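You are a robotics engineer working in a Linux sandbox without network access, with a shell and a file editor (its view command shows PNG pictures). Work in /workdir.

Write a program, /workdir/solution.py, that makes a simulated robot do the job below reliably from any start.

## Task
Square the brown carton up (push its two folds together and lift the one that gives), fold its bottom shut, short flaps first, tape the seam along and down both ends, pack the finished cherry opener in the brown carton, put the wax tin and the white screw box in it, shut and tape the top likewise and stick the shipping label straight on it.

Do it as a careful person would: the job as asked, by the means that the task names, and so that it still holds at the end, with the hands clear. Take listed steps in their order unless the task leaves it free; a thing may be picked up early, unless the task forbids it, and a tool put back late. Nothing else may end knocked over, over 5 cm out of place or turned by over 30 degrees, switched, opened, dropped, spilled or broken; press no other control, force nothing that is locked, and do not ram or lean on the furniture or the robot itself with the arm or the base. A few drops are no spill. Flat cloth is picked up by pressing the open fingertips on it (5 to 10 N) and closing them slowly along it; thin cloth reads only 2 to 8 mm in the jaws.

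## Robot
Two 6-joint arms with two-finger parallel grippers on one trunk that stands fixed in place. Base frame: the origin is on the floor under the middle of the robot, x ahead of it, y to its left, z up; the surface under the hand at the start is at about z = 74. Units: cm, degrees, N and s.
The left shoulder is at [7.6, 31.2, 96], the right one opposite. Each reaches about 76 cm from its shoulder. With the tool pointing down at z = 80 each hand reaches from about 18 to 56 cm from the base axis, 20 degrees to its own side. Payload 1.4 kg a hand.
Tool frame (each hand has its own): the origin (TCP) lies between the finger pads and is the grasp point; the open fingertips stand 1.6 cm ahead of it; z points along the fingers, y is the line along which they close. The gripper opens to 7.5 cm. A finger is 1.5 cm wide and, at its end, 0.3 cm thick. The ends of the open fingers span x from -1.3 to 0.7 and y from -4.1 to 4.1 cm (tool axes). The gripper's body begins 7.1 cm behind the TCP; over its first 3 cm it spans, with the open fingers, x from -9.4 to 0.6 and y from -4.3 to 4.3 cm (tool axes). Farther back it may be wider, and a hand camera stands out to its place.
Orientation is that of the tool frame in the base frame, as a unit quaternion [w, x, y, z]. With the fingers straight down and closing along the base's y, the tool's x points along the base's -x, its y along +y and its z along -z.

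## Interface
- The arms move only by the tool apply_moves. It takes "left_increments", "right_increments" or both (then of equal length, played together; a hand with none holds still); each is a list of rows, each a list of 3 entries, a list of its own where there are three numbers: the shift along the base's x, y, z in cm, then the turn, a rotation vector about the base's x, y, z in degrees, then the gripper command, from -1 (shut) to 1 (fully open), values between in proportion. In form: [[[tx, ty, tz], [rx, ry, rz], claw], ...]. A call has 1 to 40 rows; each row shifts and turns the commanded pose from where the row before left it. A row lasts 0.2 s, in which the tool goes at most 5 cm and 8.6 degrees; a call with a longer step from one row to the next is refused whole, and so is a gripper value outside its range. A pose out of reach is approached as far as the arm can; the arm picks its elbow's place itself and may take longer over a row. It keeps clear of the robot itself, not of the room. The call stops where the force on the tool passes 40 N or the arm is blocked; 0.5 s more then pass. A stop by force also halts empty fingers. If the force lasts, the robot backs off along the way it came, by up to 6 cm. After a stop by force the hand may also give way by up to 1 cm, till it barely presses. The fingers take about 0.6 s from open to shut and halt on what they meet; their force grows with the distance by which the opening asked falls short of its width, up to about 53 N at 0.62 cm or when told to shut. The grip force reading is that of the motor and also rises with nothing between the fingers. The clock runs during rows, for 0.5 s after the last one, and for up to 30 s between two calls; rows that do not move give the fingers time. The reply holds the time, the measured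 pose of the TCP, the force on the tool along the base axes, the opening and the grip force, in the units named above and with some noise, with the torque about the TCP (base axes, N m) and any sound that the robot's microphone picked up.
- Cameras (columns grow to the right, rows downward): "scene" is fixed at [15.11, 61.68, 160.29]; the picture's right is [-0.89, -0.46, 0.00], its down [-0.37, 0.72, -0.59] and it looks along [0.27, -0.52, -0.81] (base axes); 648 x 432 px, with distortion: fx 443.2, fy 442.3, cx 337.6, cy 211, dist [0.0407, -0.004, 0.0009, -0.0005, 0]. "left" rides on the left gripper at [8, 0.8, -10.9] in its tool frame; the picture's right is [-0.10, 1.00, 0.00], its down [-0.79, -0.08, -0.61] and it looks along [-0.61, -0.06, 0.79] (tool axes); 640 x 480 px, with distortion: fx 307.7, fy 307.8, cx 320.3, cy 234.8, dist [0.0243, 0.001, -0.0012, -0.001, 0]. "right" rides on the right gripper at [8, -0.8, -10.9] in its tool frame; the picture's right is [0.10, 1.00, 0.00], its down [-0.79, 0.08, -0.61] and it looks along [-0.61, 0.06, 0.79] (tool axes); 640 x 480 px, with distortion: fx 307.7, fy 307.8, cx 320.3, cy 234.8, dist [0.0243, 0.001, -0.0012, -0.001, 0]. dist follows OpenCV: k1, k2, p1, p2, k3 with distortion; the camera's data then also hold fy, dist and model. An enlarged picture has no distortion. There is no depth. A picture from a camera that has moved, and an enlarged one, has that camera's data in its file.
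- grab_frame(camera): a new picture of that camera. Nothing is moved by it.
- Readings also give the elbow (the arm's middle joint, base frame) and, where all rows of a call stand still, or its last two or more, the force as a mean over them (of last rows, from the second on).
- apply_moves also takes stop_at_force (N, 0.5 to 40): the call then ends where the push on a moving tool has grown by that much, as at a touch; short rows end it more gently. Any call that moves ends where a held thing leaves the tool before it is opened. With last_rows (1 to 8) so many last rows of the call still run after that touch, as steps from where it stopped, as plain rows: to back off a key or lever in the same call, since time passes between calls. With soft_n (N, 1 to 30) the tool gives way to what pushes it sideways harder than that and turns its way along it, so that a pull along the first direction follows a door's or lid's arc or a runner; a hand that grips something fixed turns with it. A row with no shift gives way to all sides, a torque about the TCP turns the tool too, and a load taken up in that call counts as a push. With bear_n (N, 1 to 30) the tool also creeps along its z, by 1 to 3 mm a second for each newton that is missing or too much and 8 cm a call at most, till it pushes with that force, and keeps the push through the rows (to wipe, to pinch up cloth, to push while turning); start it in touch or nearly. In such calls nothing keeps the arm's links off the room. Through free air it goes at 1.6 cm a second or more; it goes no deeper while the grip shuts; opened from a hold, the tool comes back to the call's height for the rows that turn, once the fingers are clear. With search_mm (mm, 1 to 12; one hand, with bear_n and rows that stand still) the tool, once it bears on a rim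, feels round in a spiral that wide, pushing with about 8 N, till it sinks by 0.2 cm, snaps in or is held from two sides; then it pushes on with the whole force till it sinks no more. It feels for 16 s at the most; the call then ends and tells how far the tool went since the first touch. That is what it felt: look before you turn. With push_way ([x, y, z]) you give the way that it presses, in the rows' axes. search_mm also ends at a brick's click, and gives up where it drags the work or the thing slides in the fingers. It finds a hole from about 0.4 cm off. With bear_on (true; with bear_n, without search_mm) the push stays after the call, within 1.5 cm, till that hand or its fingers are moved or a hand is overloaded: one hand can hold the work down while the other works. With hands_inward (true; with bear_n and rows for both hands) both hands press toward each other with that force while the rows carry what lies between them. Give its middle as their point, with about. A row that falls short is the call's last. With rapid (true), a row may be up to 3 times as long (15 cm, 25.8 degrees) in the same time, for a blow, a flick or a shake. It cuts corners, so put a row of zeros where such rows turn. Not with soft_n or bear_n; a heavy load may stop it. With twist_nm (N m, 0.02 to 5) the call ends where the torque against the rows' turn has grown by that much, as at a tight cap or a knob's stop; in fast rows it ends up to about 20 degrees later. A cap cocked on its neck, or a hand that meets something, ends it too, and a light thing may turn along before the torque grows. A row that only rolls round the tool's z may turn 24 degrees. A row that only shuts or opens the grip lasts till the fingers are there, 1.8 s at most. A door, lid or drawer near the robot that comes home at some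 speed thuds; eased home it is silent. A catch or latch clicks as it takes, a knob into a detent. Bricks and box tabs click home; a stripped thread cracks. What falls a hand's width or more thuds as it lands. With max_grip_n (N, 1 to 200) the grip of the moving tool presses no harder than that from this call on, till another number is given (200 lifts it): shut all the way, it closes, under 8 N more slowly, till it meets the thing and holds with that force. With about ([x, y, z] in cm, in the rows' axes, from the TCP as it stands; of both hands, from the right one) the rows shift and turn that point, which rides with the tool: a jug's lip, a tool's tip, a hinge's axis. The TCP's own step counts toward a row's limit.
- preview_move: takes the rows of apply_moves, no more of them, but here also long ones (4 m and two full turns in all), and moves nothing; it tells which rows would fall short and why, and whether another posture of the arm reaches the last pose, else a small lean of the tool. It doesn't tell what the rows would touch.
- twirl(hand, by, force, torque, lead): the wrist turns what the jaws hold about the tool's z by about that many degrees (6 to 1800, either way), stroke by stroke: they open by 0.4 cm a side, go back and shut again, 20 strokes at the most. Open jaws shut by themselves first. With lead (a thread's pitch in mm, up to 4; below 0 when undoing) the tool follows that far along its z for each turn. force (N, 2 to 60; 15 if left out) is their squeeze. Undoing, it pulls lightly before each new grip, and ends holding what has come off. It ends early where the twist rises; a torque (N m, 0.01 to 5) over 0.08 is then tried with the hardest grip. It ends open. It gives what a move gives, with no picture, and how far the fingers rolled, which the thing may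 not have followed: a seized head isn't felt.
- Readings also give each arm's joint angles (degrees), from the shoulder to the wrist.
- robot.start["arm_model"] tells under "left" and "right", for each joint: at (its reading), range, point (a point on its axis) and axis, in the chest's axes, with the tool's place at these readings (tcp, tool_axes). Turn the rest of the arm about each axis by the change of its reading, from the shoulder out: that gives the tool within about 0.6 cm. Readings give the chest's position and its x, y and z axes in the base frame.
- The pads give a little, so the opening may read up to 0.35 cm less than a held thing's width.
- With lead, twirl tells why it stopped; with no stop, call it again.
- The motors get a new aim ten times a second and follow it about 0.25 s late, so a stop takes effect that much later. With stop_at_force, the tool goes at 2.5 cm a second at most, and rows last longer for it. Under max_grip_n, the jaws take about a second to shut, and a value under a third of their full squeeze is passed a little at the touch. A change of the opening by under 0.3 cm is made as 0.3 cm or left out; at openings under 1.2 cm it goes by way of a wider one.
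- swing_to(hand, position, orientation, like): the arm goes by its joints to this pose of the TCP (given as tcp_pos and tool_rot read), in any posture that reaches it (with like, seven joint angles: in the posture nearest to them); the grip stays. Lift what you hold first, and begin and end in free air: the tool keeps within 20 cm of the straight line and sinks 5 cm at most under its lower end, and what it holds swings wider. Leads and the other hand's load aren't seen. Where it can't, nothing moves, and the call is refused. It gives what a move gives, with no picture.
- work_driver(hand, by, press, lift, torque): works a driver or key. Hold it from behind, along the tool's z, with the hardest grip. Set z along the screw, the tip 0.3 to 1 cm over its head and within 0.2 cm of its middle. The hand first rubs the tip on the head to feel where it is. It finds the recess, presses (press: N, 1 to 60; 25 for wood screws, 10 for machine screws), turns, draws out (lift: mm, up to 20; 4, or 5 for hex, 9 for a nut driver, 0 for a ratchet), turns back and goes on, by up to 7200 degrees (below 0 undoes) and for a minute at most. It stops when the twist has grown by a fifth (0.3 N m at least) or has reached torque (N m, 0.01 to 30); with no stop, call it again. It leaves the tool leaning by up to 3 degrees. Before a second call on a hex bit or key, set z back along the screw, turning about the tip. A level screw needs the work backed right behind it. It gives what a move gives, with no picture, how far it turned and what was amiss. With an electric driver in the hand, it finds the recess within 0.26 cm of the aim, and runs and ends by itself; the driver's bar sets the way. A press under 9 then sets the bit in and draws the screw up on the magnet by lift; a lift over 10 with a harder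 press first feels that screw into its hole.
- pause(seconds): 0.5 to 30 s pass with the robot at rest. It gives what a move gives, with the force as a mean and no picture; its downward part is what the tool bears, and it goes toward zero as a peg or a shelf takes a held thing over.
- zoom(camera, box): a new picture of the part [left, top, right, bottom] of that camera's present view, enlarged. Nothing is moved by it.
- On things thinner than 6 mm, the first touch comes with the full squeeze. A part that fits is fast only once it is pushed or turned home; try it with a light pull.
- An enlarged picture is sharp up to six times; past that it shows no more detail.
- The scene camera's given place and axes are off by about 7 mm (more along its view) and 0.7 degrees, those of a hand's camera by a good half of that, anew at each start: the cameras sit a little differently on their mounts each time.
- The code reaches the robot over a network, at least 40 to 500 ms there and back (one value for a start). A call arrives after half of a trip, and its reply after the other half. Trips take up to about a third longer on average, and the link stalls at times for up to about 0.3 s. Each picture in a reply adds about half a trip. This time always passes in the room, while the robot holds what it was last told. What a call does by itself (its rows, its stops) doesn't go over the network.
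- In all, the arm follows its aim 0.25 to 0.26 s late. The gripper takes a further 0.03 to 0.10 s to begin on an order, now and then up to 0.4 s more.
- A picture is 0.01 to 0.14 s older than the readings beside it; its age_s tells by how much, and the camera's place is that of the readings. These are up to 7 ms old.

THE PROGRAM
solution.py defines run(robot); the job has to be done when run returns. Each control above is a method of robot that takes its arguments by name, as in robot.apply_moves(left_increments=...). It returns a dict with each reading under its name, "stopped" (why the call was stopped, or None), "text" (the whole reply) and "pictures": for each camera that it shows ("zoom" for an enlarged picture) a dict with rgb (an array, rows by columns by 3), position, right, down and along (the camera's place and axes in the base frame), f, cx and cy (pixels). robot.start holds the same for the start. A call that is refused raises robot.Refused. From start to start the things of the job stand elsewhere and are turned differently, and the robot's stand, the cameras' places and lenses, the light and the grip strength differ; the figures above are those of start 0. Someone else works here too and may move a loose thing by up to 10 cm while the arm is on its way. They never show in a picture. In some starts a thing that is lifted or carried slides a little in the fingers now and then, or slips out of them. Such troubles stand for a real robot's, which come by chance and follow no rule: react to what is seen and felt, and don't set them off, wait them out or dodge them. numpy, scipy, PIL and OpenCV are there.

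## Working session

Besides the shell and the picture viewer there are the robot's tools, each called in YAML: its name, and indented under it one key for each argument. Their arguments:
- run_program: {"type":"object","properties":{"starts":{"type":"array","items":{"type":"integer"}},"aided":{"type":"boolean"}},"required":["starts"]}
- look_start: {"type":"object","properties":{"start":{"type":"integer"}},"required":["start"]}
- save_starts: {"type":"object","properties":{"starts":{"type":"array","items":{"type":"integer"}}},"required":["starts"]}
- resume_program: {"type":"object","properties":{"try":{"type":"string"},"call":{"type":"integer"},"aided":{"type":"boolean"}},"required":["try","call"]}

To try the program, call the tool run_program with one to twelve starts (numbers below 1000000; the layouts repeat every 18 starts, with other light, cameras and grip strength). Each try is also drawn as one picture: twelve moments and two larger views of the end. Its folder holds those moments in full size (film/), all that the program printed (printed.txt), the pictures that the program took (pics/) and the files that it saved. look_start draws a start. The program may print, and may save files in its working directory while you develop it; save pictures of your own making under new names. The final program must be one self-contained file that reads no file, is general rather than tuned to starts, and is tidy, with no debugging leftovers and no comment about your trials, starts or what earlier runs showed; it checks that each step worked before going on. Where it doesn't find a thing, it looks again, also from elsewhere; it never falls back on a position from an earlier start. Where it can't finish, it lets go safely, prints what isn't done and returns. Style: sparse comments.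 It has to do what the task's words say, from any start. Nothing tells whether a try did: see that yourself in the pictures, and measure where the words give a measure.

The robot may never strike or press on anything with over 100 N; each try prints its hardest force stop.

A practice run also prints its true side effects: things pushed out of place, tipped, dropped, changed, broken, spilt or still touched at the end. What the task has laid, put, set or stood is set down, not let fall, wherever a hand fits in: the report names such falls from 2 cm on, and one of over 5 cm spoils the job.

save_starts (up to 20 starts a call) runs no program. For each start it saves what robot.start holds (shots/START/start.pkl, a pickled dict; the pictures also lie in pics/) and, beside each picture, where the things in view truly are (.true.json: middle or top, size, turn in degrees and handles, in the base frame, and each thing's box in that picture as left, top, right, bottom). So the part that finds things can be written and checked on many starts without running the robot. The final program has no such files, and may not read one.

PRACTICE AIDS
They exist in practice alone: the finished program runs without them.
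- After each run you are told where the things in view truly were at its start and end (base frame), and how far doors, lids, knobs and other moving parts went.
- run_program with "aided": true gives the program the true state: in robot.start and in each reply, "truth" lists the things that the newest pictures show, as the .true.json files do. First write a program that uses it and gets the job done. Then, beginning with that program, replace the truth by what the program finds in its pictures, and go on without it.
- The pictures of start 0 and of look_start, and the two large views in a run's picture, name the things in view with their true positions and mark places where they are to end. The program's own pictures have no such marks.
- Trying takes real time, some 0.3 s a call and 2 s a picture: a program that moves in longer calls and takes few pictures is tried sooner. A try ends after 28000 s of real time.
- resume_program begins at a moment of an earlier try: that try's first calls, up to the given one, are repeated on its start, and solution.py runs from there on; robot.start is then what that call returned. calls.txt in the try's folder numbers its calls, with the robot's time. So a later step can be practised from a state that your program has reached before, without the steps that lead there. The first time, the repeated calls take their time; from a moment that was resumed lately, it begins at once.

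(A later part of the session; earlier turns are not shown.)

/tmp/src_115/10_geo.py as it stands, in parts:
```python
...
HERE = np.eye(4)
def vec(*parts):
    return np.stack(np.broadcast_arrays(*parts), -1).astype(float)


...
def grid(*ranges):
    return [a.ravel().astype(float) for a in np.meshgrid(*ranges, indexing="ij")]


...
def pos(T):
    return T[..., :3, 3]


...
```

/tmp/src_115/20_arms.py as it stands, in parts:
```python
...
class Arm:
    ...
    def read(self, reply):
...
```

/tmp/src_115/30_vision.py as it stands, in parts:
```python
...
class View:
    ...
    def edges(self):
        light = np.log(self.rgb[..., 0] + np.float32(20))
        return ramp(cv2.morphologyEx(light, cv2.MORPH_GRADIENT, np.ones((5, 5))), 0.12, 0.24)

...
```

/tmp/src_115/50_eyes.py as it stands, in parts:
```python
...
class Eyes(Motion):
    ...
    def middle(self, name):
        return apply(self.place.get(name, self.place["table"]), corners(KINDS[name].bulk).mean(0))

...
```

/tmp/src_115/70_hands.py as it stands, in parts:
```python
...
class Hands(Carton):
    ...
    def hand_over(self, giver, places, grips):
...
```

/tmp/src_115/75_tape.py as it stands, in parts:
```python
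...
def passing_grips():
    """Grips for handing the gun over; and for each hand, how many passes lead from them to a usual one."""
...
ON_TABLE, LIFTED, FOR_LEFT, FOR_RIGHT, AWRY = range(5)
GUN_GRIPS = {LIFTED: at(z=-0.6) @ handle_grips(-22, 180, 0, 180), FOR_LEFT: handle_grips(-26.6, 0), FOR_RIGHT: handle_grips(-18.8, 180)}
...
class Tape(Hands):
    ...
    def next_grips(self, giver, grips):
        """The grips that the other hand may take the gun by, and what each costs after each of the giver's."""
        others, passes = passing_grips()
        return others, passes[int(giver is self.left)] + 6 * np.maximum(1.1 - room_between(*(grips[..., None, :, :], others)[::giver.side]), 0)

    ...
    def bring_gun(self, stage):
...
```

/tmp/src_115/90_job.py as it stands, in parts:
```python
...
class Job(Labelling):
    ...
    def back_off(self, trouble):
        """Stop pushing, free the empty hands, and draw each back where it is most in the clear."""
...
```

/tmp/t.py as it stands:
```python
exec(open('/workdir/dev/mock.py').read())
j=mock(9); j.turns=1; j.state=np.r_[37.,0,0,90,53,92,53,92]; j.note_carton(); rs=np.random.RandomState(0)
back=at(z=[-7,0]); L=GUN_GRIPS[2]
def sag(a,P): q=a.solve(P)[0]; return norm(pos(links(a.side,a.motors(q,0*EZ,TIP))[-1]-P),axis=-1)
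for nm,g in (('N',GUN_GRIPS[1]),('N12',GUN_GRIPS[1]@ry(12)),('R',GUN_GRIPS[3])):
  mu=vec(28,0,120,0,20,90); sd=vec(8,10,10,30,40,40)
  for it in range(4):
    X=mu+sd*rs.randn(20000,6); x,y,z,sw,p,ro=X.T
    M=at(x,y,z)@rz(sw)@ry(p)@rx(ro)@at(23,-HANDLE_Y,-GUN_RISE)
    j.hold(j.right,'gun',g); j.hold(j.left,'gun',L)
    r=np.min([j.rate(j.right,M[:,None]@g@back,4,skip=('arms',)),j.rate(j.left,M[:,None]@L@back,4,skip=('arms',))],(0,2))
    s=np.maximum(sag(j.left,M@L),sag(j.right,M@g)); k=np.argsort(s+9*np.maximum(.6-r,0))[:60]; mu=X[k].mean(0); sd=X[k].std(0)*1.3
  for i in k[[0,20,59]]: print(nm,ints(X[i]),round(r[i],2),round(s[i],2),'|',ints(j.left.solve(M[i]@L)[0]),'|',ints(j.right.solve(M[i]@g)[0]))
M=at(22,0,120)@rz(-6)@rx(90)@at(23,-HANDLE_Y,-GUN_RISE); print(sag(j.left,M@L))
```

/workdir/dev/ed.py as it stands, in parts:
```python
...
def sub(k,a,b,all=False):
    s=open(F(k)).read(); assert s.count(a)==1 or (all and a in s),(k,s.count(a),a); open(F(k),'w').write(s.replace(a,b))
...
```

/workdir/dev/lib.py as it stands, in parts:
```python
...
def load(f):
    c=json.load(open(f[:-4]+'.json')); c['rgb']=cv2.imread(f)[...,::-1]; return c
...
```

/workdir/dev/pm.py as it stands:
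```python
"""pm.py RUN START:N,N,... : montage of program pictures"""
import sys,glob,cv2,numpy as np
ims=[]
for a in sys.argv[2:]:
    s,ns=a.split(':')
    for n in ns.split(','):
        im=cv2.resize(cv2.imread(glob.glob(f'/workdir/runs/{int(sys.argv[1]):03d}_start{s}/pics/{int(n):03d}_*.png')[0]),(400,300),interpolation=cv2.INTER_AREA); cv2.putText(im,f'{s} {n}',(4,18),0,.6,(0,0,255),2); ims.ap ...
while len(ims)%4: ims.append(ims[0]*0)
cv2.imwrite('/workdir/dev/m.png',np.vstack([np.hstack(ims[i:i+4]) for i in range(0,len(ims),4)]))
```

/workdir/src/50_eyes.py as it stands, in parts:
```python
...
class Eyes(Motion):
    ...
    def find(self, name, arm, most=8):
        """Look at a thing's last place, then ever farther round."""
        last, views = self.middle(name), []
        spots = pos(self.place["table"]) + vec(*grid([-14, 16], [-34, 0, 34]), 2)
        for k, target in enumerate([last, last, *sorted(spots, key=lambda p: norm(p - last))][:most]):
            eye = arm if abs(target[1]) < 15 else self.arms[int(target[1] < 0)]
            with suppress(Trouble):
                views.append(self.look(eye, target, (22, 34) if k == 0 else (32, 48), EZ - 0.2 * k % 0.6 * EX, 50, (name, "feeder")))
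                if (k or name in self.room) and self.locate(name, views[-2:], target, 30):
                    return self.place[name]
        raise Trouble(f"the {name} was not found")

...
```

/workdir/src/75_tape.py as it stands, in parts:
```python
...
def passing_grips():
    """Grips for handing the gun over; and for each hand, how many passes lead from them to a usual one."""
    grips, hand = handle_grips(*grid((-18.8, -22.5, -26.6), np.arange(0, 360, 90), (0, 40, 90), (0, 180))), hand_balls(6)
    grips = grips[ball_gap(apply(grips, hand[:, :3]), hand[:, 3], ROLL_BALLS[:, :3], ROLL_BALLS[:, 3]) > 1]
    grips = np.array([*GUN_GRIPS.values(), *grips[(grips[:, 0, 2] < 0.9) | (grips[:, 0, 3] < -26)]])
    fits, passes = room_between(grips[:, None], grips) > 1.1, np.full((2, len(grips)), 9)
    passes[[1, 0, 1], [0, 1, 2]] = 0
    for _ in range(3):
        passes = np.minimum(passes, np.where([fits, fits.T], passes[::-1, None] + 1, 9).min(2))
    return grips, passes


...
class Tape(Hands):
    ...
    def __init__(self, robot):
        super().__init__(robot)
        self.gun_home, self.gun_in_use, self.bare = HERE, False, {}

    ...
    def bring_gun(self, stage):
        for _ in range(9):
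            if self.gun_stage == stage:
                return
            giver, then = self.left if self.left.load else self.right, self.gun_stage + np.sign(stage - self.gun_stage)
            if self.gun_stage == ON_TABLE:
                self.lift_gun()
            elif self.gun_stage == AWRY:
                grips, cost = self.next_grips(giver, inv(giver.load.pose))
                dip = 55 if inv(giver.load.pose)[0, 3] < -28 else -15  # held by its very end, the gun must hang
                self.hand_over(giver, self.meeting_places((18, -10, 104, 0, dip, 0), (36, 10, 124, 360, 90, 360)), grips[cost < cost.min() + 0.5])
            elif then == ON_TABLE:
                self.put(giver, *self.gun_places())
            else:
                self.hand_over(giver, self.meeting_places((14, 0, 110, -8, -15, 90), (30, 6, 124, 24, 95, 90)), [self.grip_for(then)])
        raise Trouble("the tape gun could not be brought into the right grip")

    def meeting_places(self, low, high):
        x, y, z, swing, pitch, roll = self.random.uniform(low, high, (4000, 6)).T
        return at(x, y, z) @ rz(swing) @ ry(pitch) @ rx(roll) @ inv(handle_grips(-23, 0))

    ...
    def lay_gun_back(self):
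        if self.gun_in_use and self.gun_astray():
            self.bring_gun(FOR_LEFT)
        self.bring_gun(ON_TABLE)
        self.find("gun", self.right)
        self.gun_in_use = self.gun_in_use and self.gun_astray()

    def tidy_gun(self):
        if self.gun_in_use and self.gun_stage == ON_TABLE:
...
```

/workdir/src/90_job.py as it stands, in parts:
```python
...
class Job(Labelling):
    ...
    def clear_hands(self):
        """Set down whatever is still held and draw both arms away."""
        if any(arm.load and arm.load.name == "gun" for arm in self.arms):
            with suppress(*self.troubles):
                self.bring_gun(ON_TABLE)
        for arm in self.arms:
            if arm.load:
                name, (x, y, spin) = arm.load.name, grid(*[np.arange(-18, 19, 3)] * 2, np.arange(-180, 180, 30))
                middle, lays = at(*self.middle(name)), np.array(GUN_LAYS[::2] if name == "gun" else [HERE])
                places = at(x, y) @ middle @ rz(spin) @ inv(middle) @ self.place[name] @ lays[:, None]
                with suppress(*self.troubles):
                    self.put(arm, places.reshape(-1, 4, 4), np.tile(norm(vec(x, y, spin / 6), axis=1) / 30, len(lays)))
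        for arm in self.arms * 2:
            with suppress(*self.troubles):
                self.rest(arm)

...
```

View /workdir/dev/v1.png

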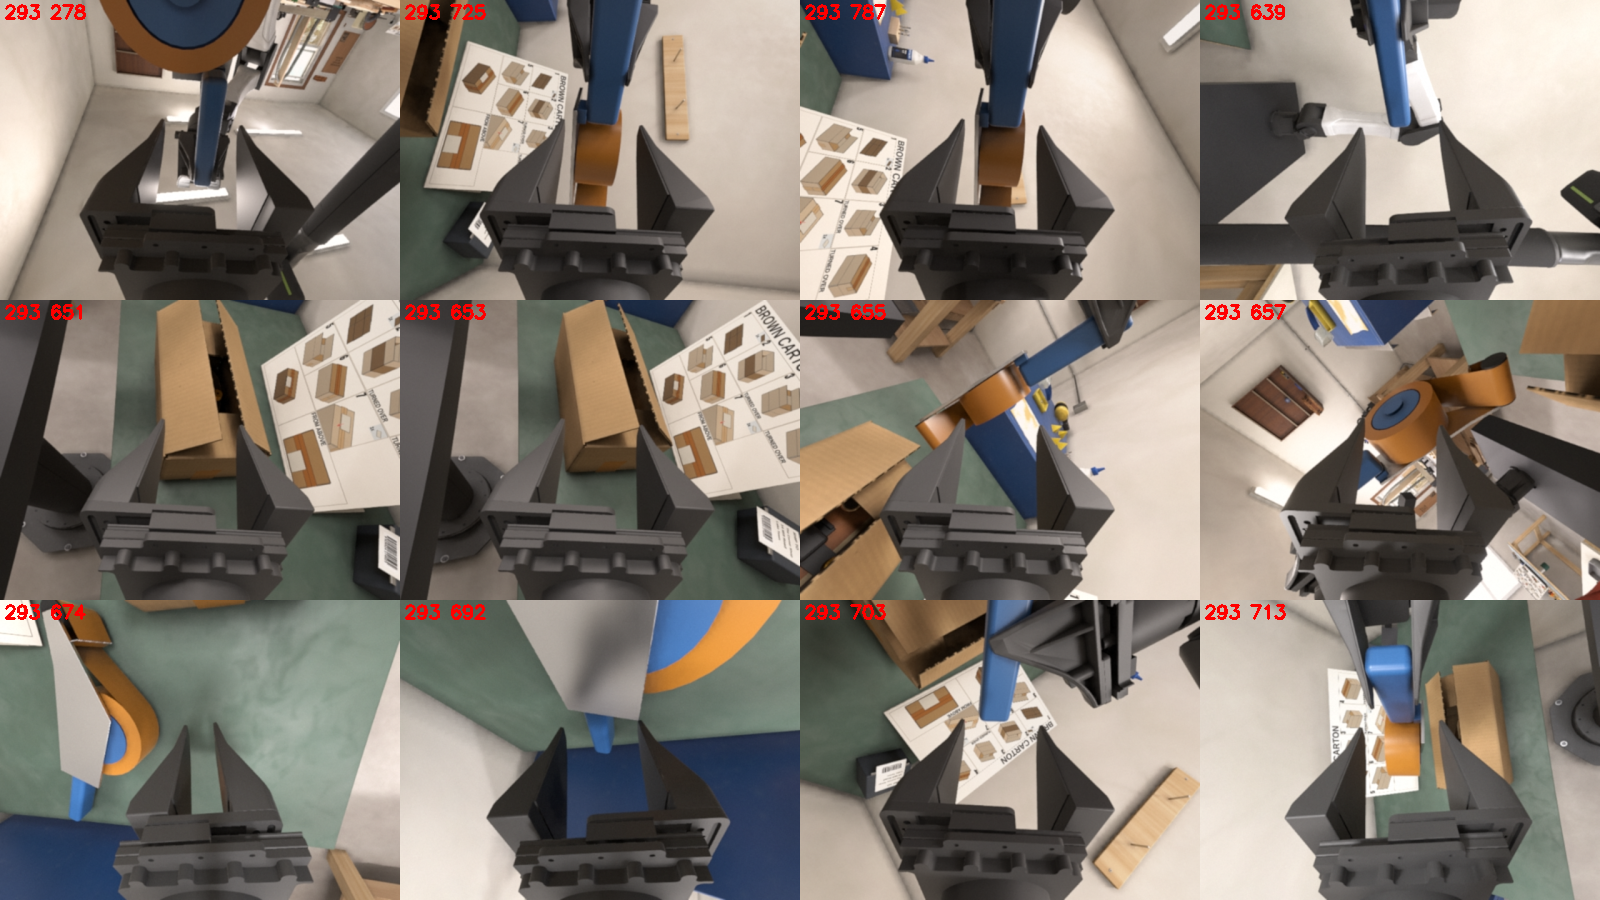

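View /workdir/dev/v2.png

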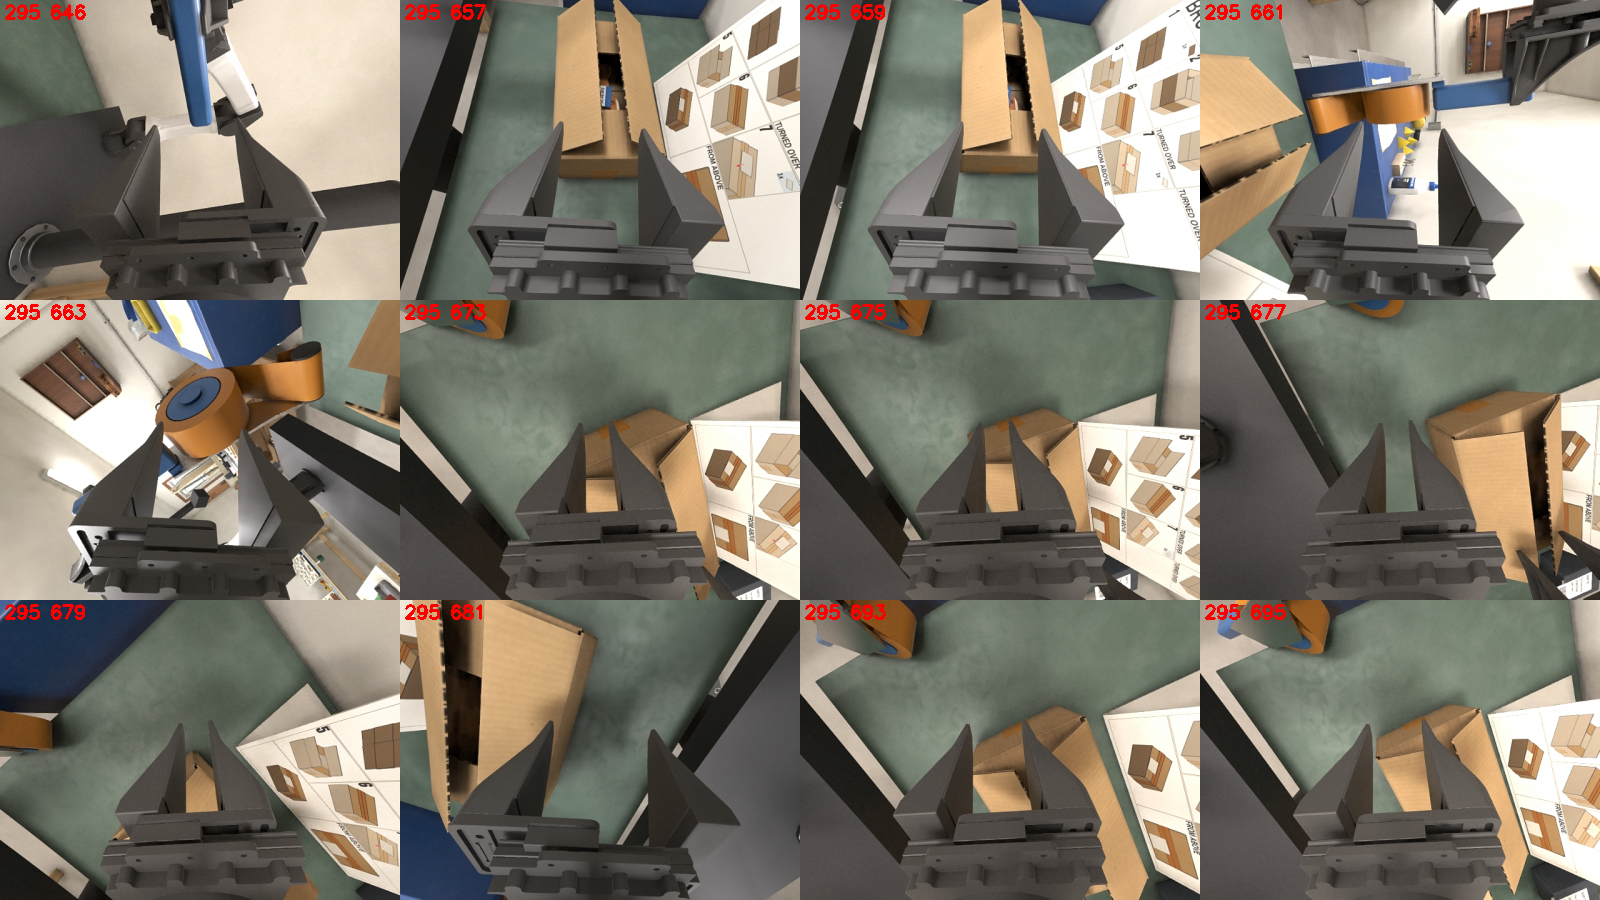

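```bash
cd /workdir; cat dev/ed.py; ls dev/t*.py; echo; cat dev/t9.py; echo ------; cat dev/t.py; nproc; cat > dev/g1.py <<'E'
exec(open('/workdir/dev/lib.py').read())
g,p=passing_grips()
for k,G in enumerate(g): print(k,pos(G).round(1),'x',G[:3,0].round(1),'y',G[:3,1].round(1),'z',G[:3,2].round(1),p[:,k])
E
timeout 100 dev/py dev/g1.py; dev/py dev/pm.py 115 295:697,699,712,714,716,718,731,733,736,738,751,753,755,757,770,772,774,776,794,796
```

```text
import glob
def F(k): return glob.glob(f'/workdir/src/{k}_*.py')[0] if isinstance(k,int) else '/workdir/dev/'+k
def sub(k,a,b,all=False):
    s=open(F(k)).read(); assert s.count(a)==1 or (all and a in s),(k,s.count(a),a); open(F(k),'w').write(s.replace(a,b))
def redef(k,name,text):
    """replace a def (method or function) by name"""
    import re
    s=open(F(k)).read(); m=re.search(r'^( *)def '+name+r'\(.*\n(?:(?:\1 +.*)?\n)*',s,re.M); assert m,name
    old=m.group(0); tail=old[len(old.rstrip('\n')):]
    open(F(k),'w').write(s[:m.start()]+(text.strip('\n')+tail if text else '')+s[m.end():])
dev/t.py
dev/t2.py
dev/t3.py
dev/t5.py
dev/t6.py
dev/t7.py
dev/t8.py
dev/t9.py
dev/tipcheck.py
dev/tips.py
dev/tx.py

exec(open('/workdir/dev/mock.py').read())
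def desc(a):
    g=inv(a.load.pose); return f'{a.name[0]}({g[0,3]:.0f} z{ints(g[:3,2]*9)} x{g[0,0]:.0f})'
@wrap(Job,'pick')
def _(go,s,a,*r): go(); LOG.append('pick '+desc(a))
@wrap(Job,'drag_gun')
def _(go,s):
    t=time.time(); P=s.place['gun']; go(); Q=s.place['gun']; LOG.append(f'DRAG {ints(pos(Q-P)[:2])} {yaw(Q@inv(P)):.0f} cpu{time.time()-t:.0f}')
def choose(s,arm,ways,cost=0,old=Motion.choose,**how):
    k=old(s,arm,ways,cost,**how)
    if s.best(arm,ways,cost,**how)[0]<-.25: raise NoRoom('no room')
    return k
Motion.choose=choose
WARN=0.2
if sys.argv[1:]==['99']:
    r=Mock(); j=r.job=DEV.job=thaw(pickle.load(open('/tmp/j262.pkl','rb')),r)
    print(j.place['gun'],j.failures,[a.idle for a in j.arms]); j.failures=1
    try: j.bring_gun(FOR_RIGHT)
    except Trouble as e: traceback.print_exc()
    print(LOG); raise SystemExit
N=[0]
def f(j):
    N[0]+=1; R=np.random.RandomState(N[0]+100*KS[0])
    for a in j.arms: a.base=at(-.7); a.idle=True
    j.turns=R.choice([1,-1]); j.sealed=j.turns<0; j.state[3:]=90,53,95,53,95; j.note_carton(slice(3),j.best_spot(WORK_SPOT,j.turns))
    if j.sealed:
        for n in('opener','tin','box'): del j.room[n]
    j.gun_home=j.place['gun']; j.gun_in_use=True; del j.room['gun']; j.failures=1
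    while True:
        k=R.choice([0,0,2,4,4,6]); p=vec(R.uniform(22,50),R.uniform(-50,45),R.uniform(0,360)); P=on_table(p)@at(*-GUN_MIDDLE)@GUN_LAYS[k]; E=edge_points(placed(P,KINDS['gun'].bulk))
        if j.gap(E,())>.2 and j.footing(apply(P,GUN_MIDDLE))>-LYING+2 and abs(p[1])>20: break
    j.note('gun',P); LOG.append(f'lay{k//2} {ints(p)}:')
    for _ in range(3):
        if j.gun_stage==ON_TABLE: j.lift_gun()
trial(f,list(KS)*3)
------
exec(open('/workdir/dev/mock.py').read())
def inside_(s,n):
    if not getattr(s,'dropped',None)==n: return False
    P=inv(on_table(s.state))@s.place[n]; s.packed[n]=at(z=FLOOR)@rz(90*np.sign(yaw(s.place[n]))) if n=='opener' else at(*pos(P)[:2],FLOOR+1.9); s.note_carton(); return True
Job.see_inside=inside_
@wrap(Job,'lower_in')
def _(go,s,a,n): go(); s.dropped=n
@wrap(Job,'see_tape')
def _(go,s):
    go()
    for a in s.arms: s.bare[a.name][:]=s.state[4]<75
def f(j):
    for a in j.arms: a.base=at(-.7); a.idle=True
    for k,(n,step) in enumerate(j.steps()):
        if k: step(); LOG.append(f'[{k}:{ints(j.state[:2])}]' if k in(1,2,4,5,6,7,12) else '')
WARN=.2;trial(f,KS)
2
0 [-22.    3.4   2.3] x [-1. -0.  0.] y [-0.  1. -0.] z [ 0. -0. -1.] [9 0]
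1 [-26.6   3.4   2.9] x [1. 0. 0.] y [0. 1. 0.] z [0. 0. 1.] [0 3]
2 [-18.8   3.4   2.9] x [1. 0. 0.] y [ 0. -1.  0.] z [ 0. -0. -1.] [9 0]
3 [-18.8   3.4   2.9] x [1. 0. 0.] y [0. 1. 0.] z [0. 0. 1.] [9 2]
4 [-18.8   3.4   2.9] x [ 0.8  0.  -0.6] y [0. 1. 0.] z [0.6 0.  0.8] [9 9]
5 [-18.8   3.4   2.9] x [1. 0. 0.] y [0. 0. 1.] z [ 0. -1.  0.] [9 2]
6 [-18.8   3.4   2.9] x [ 0.8  0.6 -0. ] y [0. 0. 1.] z [ 0.6 -0.8  0. ] [9 9]
7 [-18.8   3.4   2.9] x [-0.8 -0.6  0. ] y [-0. -0. -1.] z [ 0.6 -0.8  0. ] [9 1]
8 [-18.8   3.4   2.9] x [1. 0. 0.] y [ 0. -1.  0.] z [ 0. -0. -1.] [9 1]
9 [-18.8   3.4   2.9] x [0.8 0.  0.6] y [ 0. -1.  0.] z [ 0.6 -0.  -0.8] [9 9]
10 [-18.8   3.4   2.9] x [1. 0. 0.] y [ 0. -0. -1.] z [ 0.  1. -0.] [9 2]
11 [-18.8   3.4   2.9] x [-1. -0. -0.] y [-0.  0.  1.] z [ 0.  1. -0.] [3 1]
12 [-18.8   3.4   2.9] x [ 0.8 -0.6  0. ] y [ 0. -0. -1.] z [ 0.6  0.8 -0. ] [9 9]
13 [-18.8   3.4   2.9] x [-0.8  0.6 -0. ] y [-0.  0.  1.] z [ 0.6  0.8 -0. ] [9 1]
14 [-22.5   3.4   2.9] x [1. 0. 0.] y [0. 1. 0.] z [0. 0. 1.] [2 9]
15 [-22.5   3.4   2.9] x [-1.  0.  0.] y [-0. -1.  0.] z [0. 0. 1.] [9 2]
16 [-22.5   3.4   2.9] x [ 0.8  0.  -0.6] y [0. 1. 0.] z [0.6 0.  0.8] [2 9]
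17 [-22.5   3.4   2.9] x [-0.8  0.   0.6] y [-0. -1.  0.] z [0.6 0.  0.8] [2 3]
18 [-22.5   3.4   2.9] x [1. 0. 0.] y [0. 0. 1.] z [ 0. -1.  0.] [2 9]
19 [-22.5   3.4   2.9] x [ 0.8  0.6 -0. ] y [0. 0. 1.] z [ 0.6 -0.8  0. ] [2 9]
20 [-22.5   3.4   2.9] x [-0.8 -0.6  0. ] y [-0. -0. -1.] z [ 0.6 -0.8  0. ] [2 2]
21 [-22.5   3.4   2.9] x [1. 0. 0.] y [ 0. -1.  0.] z [ 0. -0. -1.] [2 9]
22 [-22.5   3.4   2.9] x [-1. -0.  0.] y [-0.  1. -0.] z [ 0. -0. -1.] [9 1]
23 [-22.5   3.4   2.9] x [0.8 0.  0.6] y [ 0. -1.  0.] z [ 0.6 -0.  -0.8] [2 9]
24 [-22.5   3.4   2.9] x [-0.8 -0.  -0.6] y [-0.  1. -0.] z [ 0.6 -0.  -0.8] [2 1]
25 [-22.5   3.4   2.9] x [1. 0. 0.] y [ 0. -0. -1.] z [ 0.  1. -0.] [9 9]
26 [-22.5   3.4   2.9] x [-1. -0. -0.] y [-0.  0.  1.] z [ 0.  1. -0.] [9 1]
27 [-22.5   3.4   2.9] x [ 0.8 -0.6  0. ] y [ 0. -0. -1.] z [ 0.6  0.8 -0. ] [9 9]
28 [-22.5   3.4   2.9] x [-0.8  0.6 -0. ] y [-0.  0.  1.] z [ 0.6  0.8 -0. ] [9 2]
29 [-26.6   3.4   2.9] x [1. 0. 0.] y [0. 1. 0.] z [0. 0. 1.] [1 3]
30 [-26.6   3.4   2.9] x [-1.  0.  0.] y [-0. -1.  0.] z [0. 0. 1.] [1 9]
31 [-26.6   3.4   2.9] x [ 0.8  0.  -0.6] y [0. 1. 0.] z [0.6 0.  0.8] [1 9]
32 [-26.6   3.4   2.9] x [-0.8  0.   0.6] y [-0. -1.  0.] z [0.6 0.  0.8] [1 9]
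33 [-26.6   3.4   2.9] x [ 0.  0. -1.] y [0. 1. 0.] z [1. 0. 0.] [1 9]
34 [-26.6   3.4   2.9] x [-0.  0.  1.] y [-0. -1.  0.] z [1. 0. 0.] [1 9]
35 [-26.6   3.4   2.9] x [1. 0. 0.] y [0. 0. 1.] z [ 0. -1.  0.] [1 9]
36 [-26.6   3.4   2.9] x [-1.  0.  0.] y [-0. -0. -1.] z [ 0. -1.  0.] [2 9]
37 [-26.6   3.4   2.9] x [ 0.8  0.6 -0. ] y [0. 0. 1.] z [ 0.6 -0.8  0. ] [1 9]
38 [-26.6   3.4   2.9] x [-0.8 -0.6  0. ] y [-0. -0. -1.] z [ 0.6 -0.8  0. ] [1 9]
39 [-26.6   3.4   2.9] x [ 0.  1. -0.] y [0. 0. 1.] z [ 1. -0.  0.] [1 9]
40 [-26.6   3.4   2.9] x [-0. -1.  0.] y [-0. -0. -1.] z [ 1. -0.  0.] [1 9]
41 [-26.6   3.4   2.9] x [1. 0. 0.] y [ 0. -1.  0.] z [ 0. -0. -1.] [2 3]
42 [-26.6   3.4   2.9] x [-1. -0.  0.] y [-0.  1. -0.] z [ 0. -0. -1.] [3 9]
43 [-26.6   3.4   2.9] x [0.8 0.  0.6] y [ 0. -1.  0.] z [ 0.6 -0.  -0.8] [2 9]
44 [-26.6   3.4   2.9] x [-0.8 -0.  -0.6] y [-0.  1. -0.] z [ 0.6 -0.  -0.8] [2 9]
45 [-26.6   3.4   2.9] x [0. 0. 1.] y [ 0. -1.  0.] z [ 1. -0. -0.] [1 9]
46 [-26.6   3.4   2.9] x [-0. -0. -1.] y [-0.  1. -0.] z [ 1. -0. -0.] [1 9]
47 [-26.6   3.4   2.9] x [1. 0. 0.] y [ 0. -0. -1.] z [ 0.  1. -0.] [1 3]
48 [-26.6   3.4   2.9] x [-1. -0. -0.] y [-0.  0.  1.] z [ 0.  1. -0.] [2 9]
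49 [-26.6   3.4   2.9] x [ 0.8 -0.6  0. ] y [ 0. -0. -1.] z [ 0.6  0.8 -0. ] [1 9]
50 [-26.6   3.4   2.9] x [-0.8  0.6 -0. ] y [-0.  0.  1.] z [ 0.6  0.8 -0. ] [1 9]
51 [-26.6   3.4   2.9] x [ 0. -1.  0.] y [ 0. -0. -1.] z [ 1.  0. -0.] [1 9]
52 [-26.6   3.4   2.9] x [-0.  1. -0.] y [-0.  0.  1.] z [ 1.  0. -0.] [1 9]
```

View /workdir/dev/m.png

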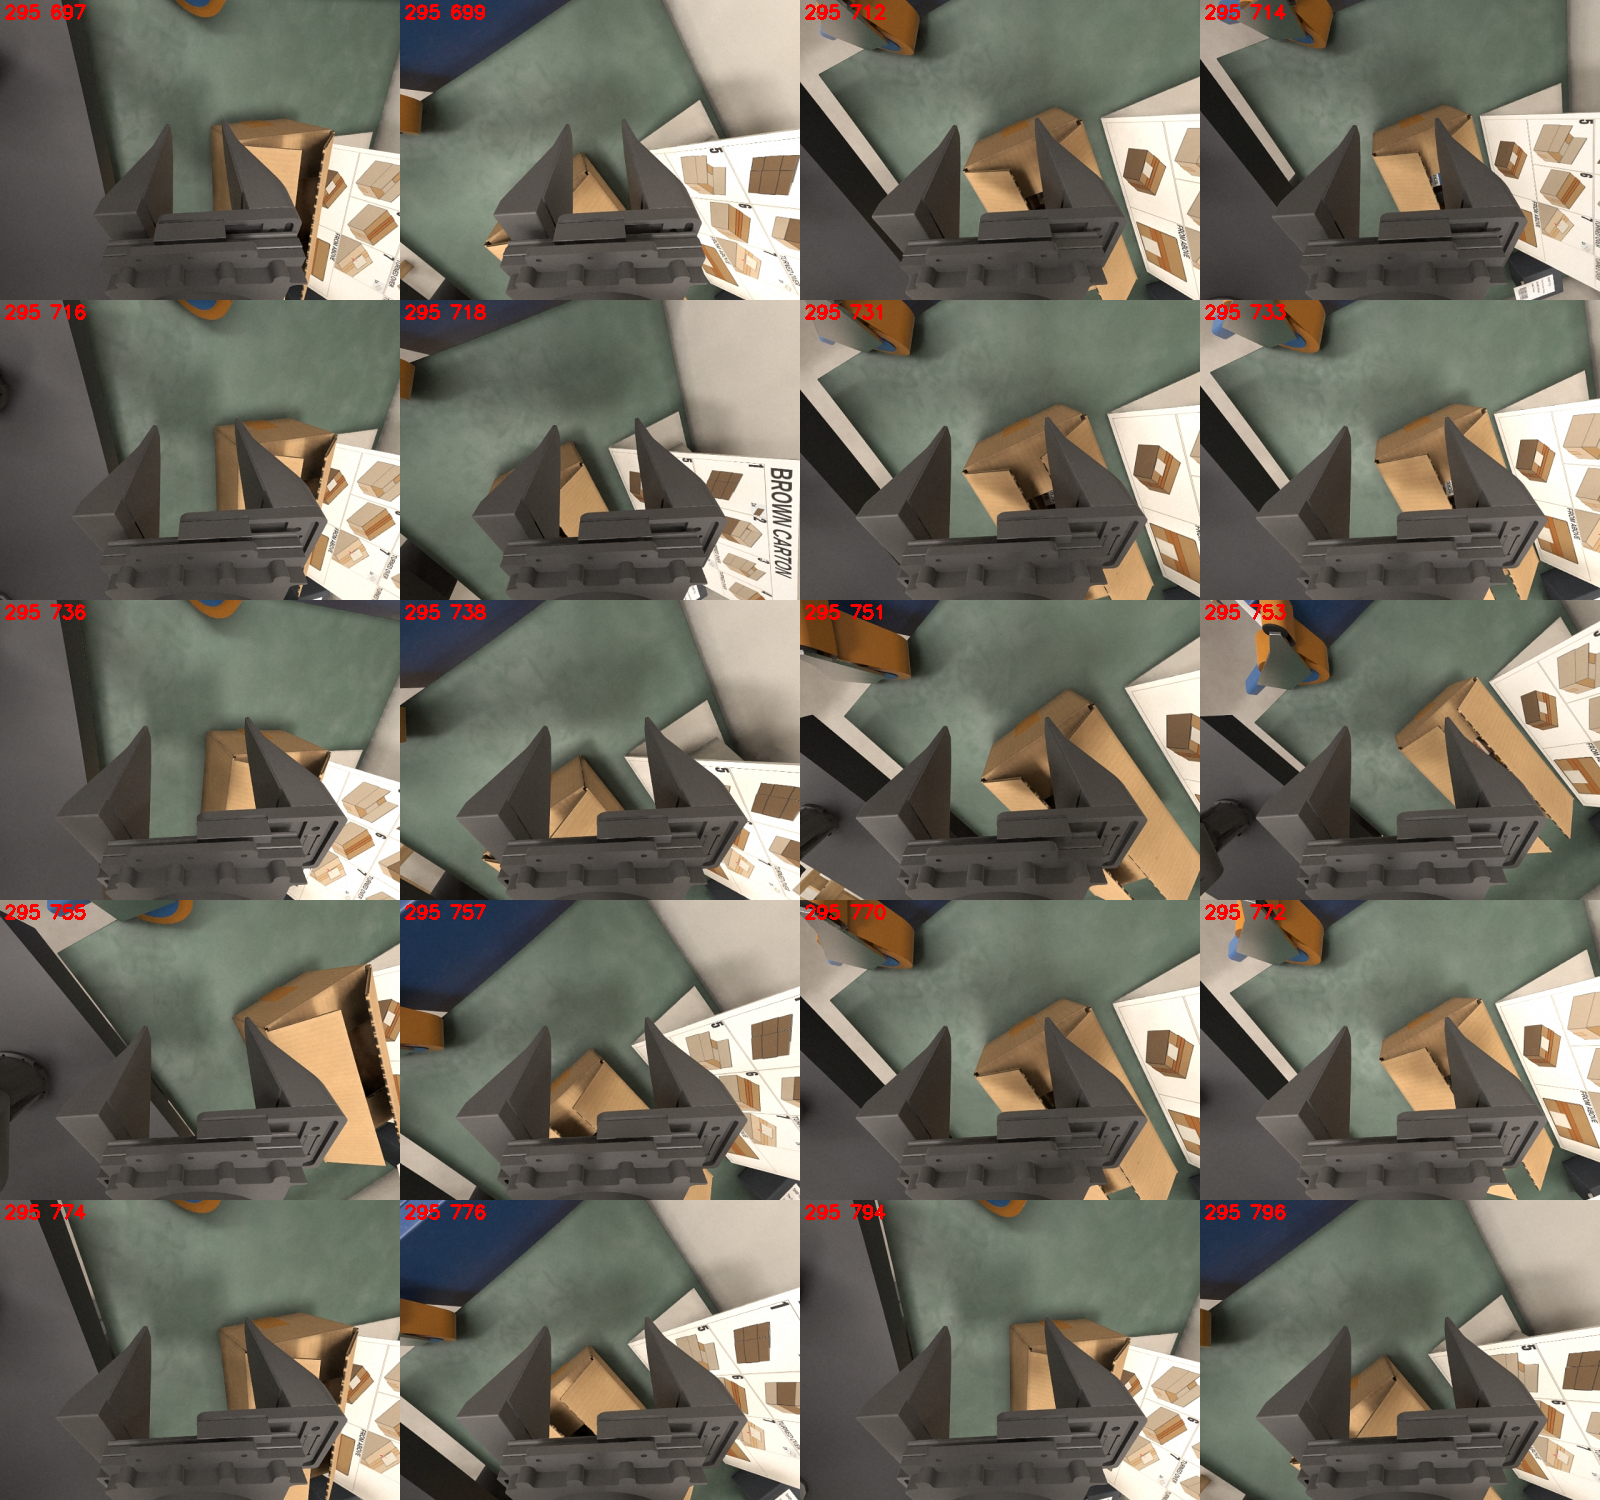

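```bash
cd /workdir; cat > /tmp/e116.py <<'E'
import sys; sys.path.insert(0,'/workdir/dev')
from ed import *
sub(75,"""    grips = np.array([*GUN_GRIPS.values(), *grips[(grips[:, 0, 2] < 0.9)""",
"""    grips = grips[(grips[:, 0, 3] < -20) | (grips[:, 2, 2] < -0.5)]  # by the roll, the plate leaves only the open side free
    grips = np.array([*GUN_GRIPS.values(), *grips[(grips[:, 0, 2] < 0.9)""")
sub(75,"""        self.gun_home, self.gun_in_use, self.bare = HERE, False, {}""",
"""        self.gun_home, self.gun_in_use, self.bare, self.missed_grips = HERE, False, {}, 0""")
sub(75,"""                grips, cost = self.next_grips(giver, inv(giver.load.pose))
                dip = 55 if inv(giver.load.pose)[0, 3] < -28 else -15  # held by its very end, the gun must hang
                self.hand_over(giver, self.meeting_places((18, -10, 104, 0, dip, 0), (36, 10, 124, 360, 90, 360)), grips[cost < cost.min() + 0.5])
""","""                self.pass_on(giver)
""")
sub(75,"""    def meeting_places(self, low, high):""",
'''    def pass_on(self, giver):
        """Hand the gun over from an odd grip toward a usual one, shunning grips that keep failing."""
        grips, cost = self.next_grips(giver, inv(giver.load.pose))
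        missed = self.missed_grips
        cost = cost + 0.6 * missed
        good = cost < cost.min() + 0.5
        dip = 55 if inv(giver.load.pose)[0, 3] < -28 else -15  # held by its very end, the gun must hang
        self.missed_grips = missed + good
        self.hand_over(giver, self.meeting_places((18, -10, 104, 0, dip, 0), (36, 10, 124, 360, 90, 360)), grips[good])
        self.missed_grips = missed

    def meeting_places(self, low, high):''')
sub(50,'''        """Look at a thing's last place, then ever farther round."""
        last, views = self.middle(name), []
        spots = pos(self.place["table"]) + vec(*grid([-14, 16], [-34, 0, 34]), 2)
''','''        """Look at a thing's last place, then ever farther round; every second retry goes along the table's edges."""
        last, views = self.middle(name), []
        spots = grid([-26, 4], [-45, 0, 45]) if self.failures and self.failures % 2 == 0 else grid([-14, 16], [-34, 0, 34])
        spots = pos(self.place["table"]) + vec(*spots, 2)
''')
sub(90,"""            with suppress(*self.troubles):
                self.bring_gun(ON_TABLE)
""","""            try:
                self.bring_gun(ON_TABLE)
            except self.troubles as trouble:
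                self.back_off(trouble)
""")
E
python3 /tmp/e116.py; cat dev/lib.py | head -20; cat dev/t8.py; timeout 100 dev/py dev/g1.py | awk '{print $1,$2,$(NF-1),$NF}' | tr '\n' ';'
```

```text
import glob,pickle,json,sys,time,os
for _f in sorted(glob.glob(os.environ.get('SRC','/workdir/src')+'/[0-9]*.py')): exec(compile(open(_f).read(),_f,'exec'))
time.sleep=lambda t: None
np.set_printoptions(precision=2,suppress=True,linewidth=200)
def load(f):
    c=json.load(open(f[:-4]+'.json')); c['rgb']=cv2.imread(f)[...,::-1]; return c
def draw(v,solids,im=None,col=(255,0,255)):
    im=v.rgb.copy() if im is None else im
    cs,_=cv2.findContours(v.paint(solids).astype(np.uint8),cv2.RETR_LIST,cv2.CHAIN_APPROX_NONE); cv2.drawContours(im,cs,-1,col,1); return im
def mont(ims,cols=3,w=640,f='/workdir/dev/m.png',h=None):
    ims=[cv2.resize(i,(w,h or w*3//4),interpolation=cv2.INTER_AREA) for i in ims]
    while len(ims)%cols: ims.append(ims[0]*0)
    cv2.imwrite(f,np.vstack([np.hstack(ims[i:i+cols]) for i in range(0,len(ims),cols)])[...,::-1])
def layout(k):
    T={}
    for s in (k,k+18):
        for f in glob.glob(f'/workdir/shots/{s}/pics/*.true.json'):
            for t in json.load(open(f))['things']: T.setdefault(t['name'],t)
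    if os.path.exists(f'/workdir/dev/truth{k}.json'):
        for n,t in json.load(open(f'/workdir/dev/truth{k}.json')).items(): T.setdefault(n,t)
exec(open('/workdir/dev/mock.py').read())
@wrap(Job,'grasp')
def _(go,s,a,n):
    e=inv(s.place['label'])@a.goal; LOG.append(f'z {ints(e[:3,2]*100)} bend {np.degrees(np.arctan(e[0,1]/e[2,1])):.0f} twist {np.degrees(np.arctan(e[1,1]/e[2,1])):.0f} tip {apply(e,TIP)}'); go()
@wrap(Job,'choose')
def _(go,s,*a,**k): LOG.append(f'r{s.best(*a,**k)[0]:.2f}'); return go()
def f(j):
    for a in j.arms: a.base=at(-.7); a.idle=True
    j.turns=-1; j.sealed=True; j.state[3:]=90; j.note_carton(slice(3),j.best_spot(vec(41,2),j.turns))
    for n in('opener','tin','box'): del j.room[n]
    j.stick_label()
WARN=0;trial(f,KS)
0 [-22. [9 0];1 [-26.6 [0 9];2 [-18.8 [9 0];3 [-18.8 [9 1];4 [-18.8 [9 9];5 [-22.5 [9 9];6 [-22.5 [9 2];7 [-22.5 [9 9];8 [-22.5 [9 3];9 [-22.5 [9 9];10 [-22.5 [9 9];11 [-22.5 [9 2];12 [-22.5 [9 9];13 [-22.5 [9 1];14 [-22.5 [9 9];15 [-22.5 [9 1];16 [-22.5 [9 9];17 [-22.5 [9 1];18 [-22.5 [9 9];19 [-22.5 [9 2];20 [-26.6 [1 9];21 [-26.6 [1 9];22 [-26.6 [1 9];23 [-26.6 [1 9];24 [-26.6 [1 9];25 [-26.6 [1 9];26 [-26.6 [1 9];27 [-26.6 [9 9];28 [-26.6 [1 9];29 [-26.6 [1 9];30 [-26.6 [1 9];31 [-26.6 [1 9];32 [-26.6 [2 9];33 [-26.6 [9 9];34 [-26.6 [2 9];35 [-26.6 [2 9];36 [-26.6 [1 9];37 [-26.6 [1 9];38 [-26.6 [1 9];39 [-26.6 [9 9];40 [-26.6 [1 9];41 [-26.6 [1 9];42 [-26.6 [1 9];43 [-26.6 [1 9];
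```

```bash
cd /workdir; cat dev/mock.py; cat dev/build.py
```

```text
exec(open('/workdir/dev/lib.py').read())
DEV.offline=True; say=lambda *a: None
class Mock:
    def __init__(s):
        s.P={n:links(k,vec(5+5*k,-25,95,55,0,0))[-1] for n,k in(('left',1),('right',-1))}; s.w={'left':7.5,'right':7.5}; s.rows=s.thick=0; s.job=None; s.start=s.rep(); s.worst=(9,)
    def rep(s):
        r=dict(stopped=None,text='',pictures={})
        for n,P in s.P.items():
            q=Rotation.from_matrix(P[:3,:3]).as_quat(); r[n+'_tool_rot']=[q[3],*q[:3]]; r[n+'_tcp_pos']=pos(P); r[n+'_opening']=s.w[n]
            r['pictures'][n]=dict(f=307,cx=4,cy=3,rgb=np.zeros((6,8,3),np.uint8),position=apply(P,vec(8,0,-10.9)),right=along(P,EY),along=along(P,vec(-.61,0,.79)))
        return r
    def apply_moves(s,**k):
        for a in s.job.arms:
            s.P[a.name]=a.goal; s.w[a.name]=max(a.width,HEFTS[a.load.name].widths[0] if a.load else s.thick)
        s.rows+=max(len(v) for n,v in k.items() if 'incr' in n)+3; return dict(s.rep(),sent=[a.goal for a in s.job.arms],heard='rip')
    def pause(s,**k): return s.rep()
def world(k):
    T=layout(k); W={}
    def F(n): return on_table((*T[n]['centre'][:2],T[n]['yaw']))
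    g=F('blue tape gun')
    W['table']=g@rz(-10)@at(11.1,36.85); W['gun']=g@at(14.1,-5.1)
    W['leaflet']=F('leaflet')@rz(90)@at(-9.65) if 'leaflet' in T else g@rz(-10)@at(23,36)
    W['opener']=F('finished cherry opener')@rz(180); W['tin']=F('wax tin'); W['label']=F('shipping label')@rz(90); W['box']=F('white screw box')
    c=T['brown carton']; return W,vec(*apply(on_table((*c['centre'][:2],c['yaw']+90)),-8.2*EY)[:2],c['yaw']+90)
LOG=[]
def mock(k):
    r=Mock(); j=r.job=DEV.job=Job(r); W,c=world(k)
    for n,P in W.items(): j.note(n,P)
    j.room['top']=[TABLE_TOP]; j.room['feeder']=placed(W['label'],[FEEDER]); j.state=np.r_[c,FLAT,0,0,0,0]; j.note_carton(); j.home=W['gun']
    return j
Job.snap=lambda s,a: None
Job.fit_carton=lambda s,v,state,turns,*a,**k: (state.copy(),1)
Job.locate=lambda s,*a,**k: True
Job.see_load=lambda s,*a: None
Job.see_label=lambda s: True
Mock.Refused=KeyError
def _grasp(s,arm,name,old=Job.grasp):
    s.robot.thick=HEFTS[name].widths[0]; old(s,arm,name); s.robot.thick=0
Job.grasp=_grasp
def shown(v,c,p): return np.zeros(p.shape[:-1])+(np.arange(len(p))<2)[:,None],np.ones(p.shape[:-1])
@wrap(Job,'hand_over')
def _(go,s,g,*a):
    go(); t=s.other(g); r=s.rate(t,t.goal[None],skip=('arms',))[0]
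    if r<WARN or os.environ.get('HO'): LOG.append(f'ho{r:.1f} {ints(t.q)}')
@wrap(Job,'carry')
def _(go,s,spot,turns):
    r,ways=s.plan_carry(s.state[:3],spot,turns)
    if r<WARN: LOG.append(f'carry{r:.1f}'+''.join(why(s,a,P,push=F,skip=('carton','arms'),width=OPEN) for a,P,F in ways))
    go()
def choose(s,arm,ways,cost=0,**how):
    r,k=s.best(arm,ways,cost,**how); name=sys._getframe(1).f_code.co_name
    if r<WARN: LOG.append(f'{name}:{arm.name[0]}{r:.1f}'+why(s,arm,ways[k],**how))
    return k
def why(s,arm,P,skip=(),room=2.5,push=0*EZ,point=TIP,**how):
    P=P.reshape(-1,4,4); q,m=arm.solve(P,push,point); c={n:s.clearance(arm,q,skip=[x for x in list(s.room)+['arms'] if x!=n],**how)/room for n in ['self']+list(s.room)+['arms'] if n not in skip}; c['joint']=m/12
    n=min(c,key=lambda n:c[n].min()); i=c[n].argmin(); return f'({n}@{i}'+(f' q{np.minimum(q[i]-JOINT_LOW,JOINT_HIGH-q[i]).argmin()+1}' if n=='joint' else '')+')'
Motion.choose=choose; WARN=.5
_move=Motion.move
def move(s,*ways,**o):
    name=sys._getframe(1).f_code.co_name
    for a,P,F,p in ways:
        how=dict(skip=['carton','arms']+SKIP+(list(HEFTS) if name in('pick','grip','put') else []),touch=list(s.room),room=1.5,push=F,point=p); r=s.rate(a,P,**how).min()
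        if r<WARN-.4: LOG.append(f'{name}>{a.name[0]}{r:.1f}'+why(s,a,P,**how))
    _move(s,*ways,**o)
Motion.move=move; SKIP=[]
def trial(f,ks=range(18)):
    for k in ks:
        j=mock(k); LOG.clear(); t=time.time()
        try: f(j)
        except Trouble as e: LOG.append(f'!! {e} '+'<'.join(x.name for x in traceback.extract_tb(e.__traceback__)[:1:-1]))
        print(k,' '.join(dict.fromkeys(map(str,LOG))),f'| {j.robot.rows*.2:.0f}s cpu{time.time()-t:.0f}',flush=True)
KS=[int(a) for a in sys.argv[1:]] or range(18)
Job.sight_label=lambda s,a,p: p
"""build.py [final] [extra.py ...] [from=RUN:START:STEP] [stop=K] [v]"""
import sys,glob,pickle,base64,zlib,os
src=''.join(open(f).read() for f in sorted(glob.glob('/workdir/src/[0-9]*.py')))
A=sys.argv[1:]
if 'final' not in A:
    src="import os; os.environ['OPENBLAS_NUM_THREADS']='1'; "+src+open('/workdir/dev/hooks.py').read()
    if os.path.exists('/workdir/dev/probes.py'): src+=open('/workdir/dev/probes.py').read()
    for a in A:
        if a.endswith('.py'): src+=open('/workdir/dev/'+a).read()
        if a=='v': src+='DEV.verbose=True\n'
        if a.startswith('stop='): src+=f'DEV.stop={a[5:]}\n'
        if a.startswith('from='):
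            r,s,k=a[5:].split(':'); d=f'{int(r):03d}_start{s}'; st=pickle.load(open(f'/workdir/runs/{d}/step{int(k):02d}.pkl','rb'))
            src+=f'DEV.resume=pickle.loads(zlib.decompress(base64.b64decode({base64.b64encode(zlib.compress(pickle.dumps(st)))!r})))\n'; print('resume',d,'call',st[1])
compile(src,'s','exec'); open('/workdir/solution.py','w').write(src); print(len(src.splitlines()),'lines')
import subprocess
r=subprocess.run(['/workdir/dev/py','-c','''
import runpy,ast,builtins
G=runpy.run_path("/workdir/solution.py"); T=ast.parse(open("/workdir/solution.py").read())
N=list(ast.walk(T))
known=set(G)|set(dir(builtins))|{n.id for n in N if isinstance(n,ast.Name) and not isinstance(n.ctx,ast.Load)}|{n.arg for n in N if isinstance(n,ast.arg)}|{getattr(n,"name",0) for n in N}
bad={n.id for n in N if isinstance(n,ast.Name)}-known
A={n.attr for n in N if isinstance(n,ast.Attribute) and isinstance(n.ctx,ast.Store)}|set(dir(G["Job"]))|set(dir(G["Arm"]))|set(dir(G["View"]))
bad|={n.attr for n in N if isinstance(n,ast.Attribute) and getattr(n.value,"id",0) in("self","arm")}-A
if bad: print("UNDEFINED",bad)
'''],capture_output=True,text=True); print((r.stdout+r.stderr)[-600:],end='')
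```

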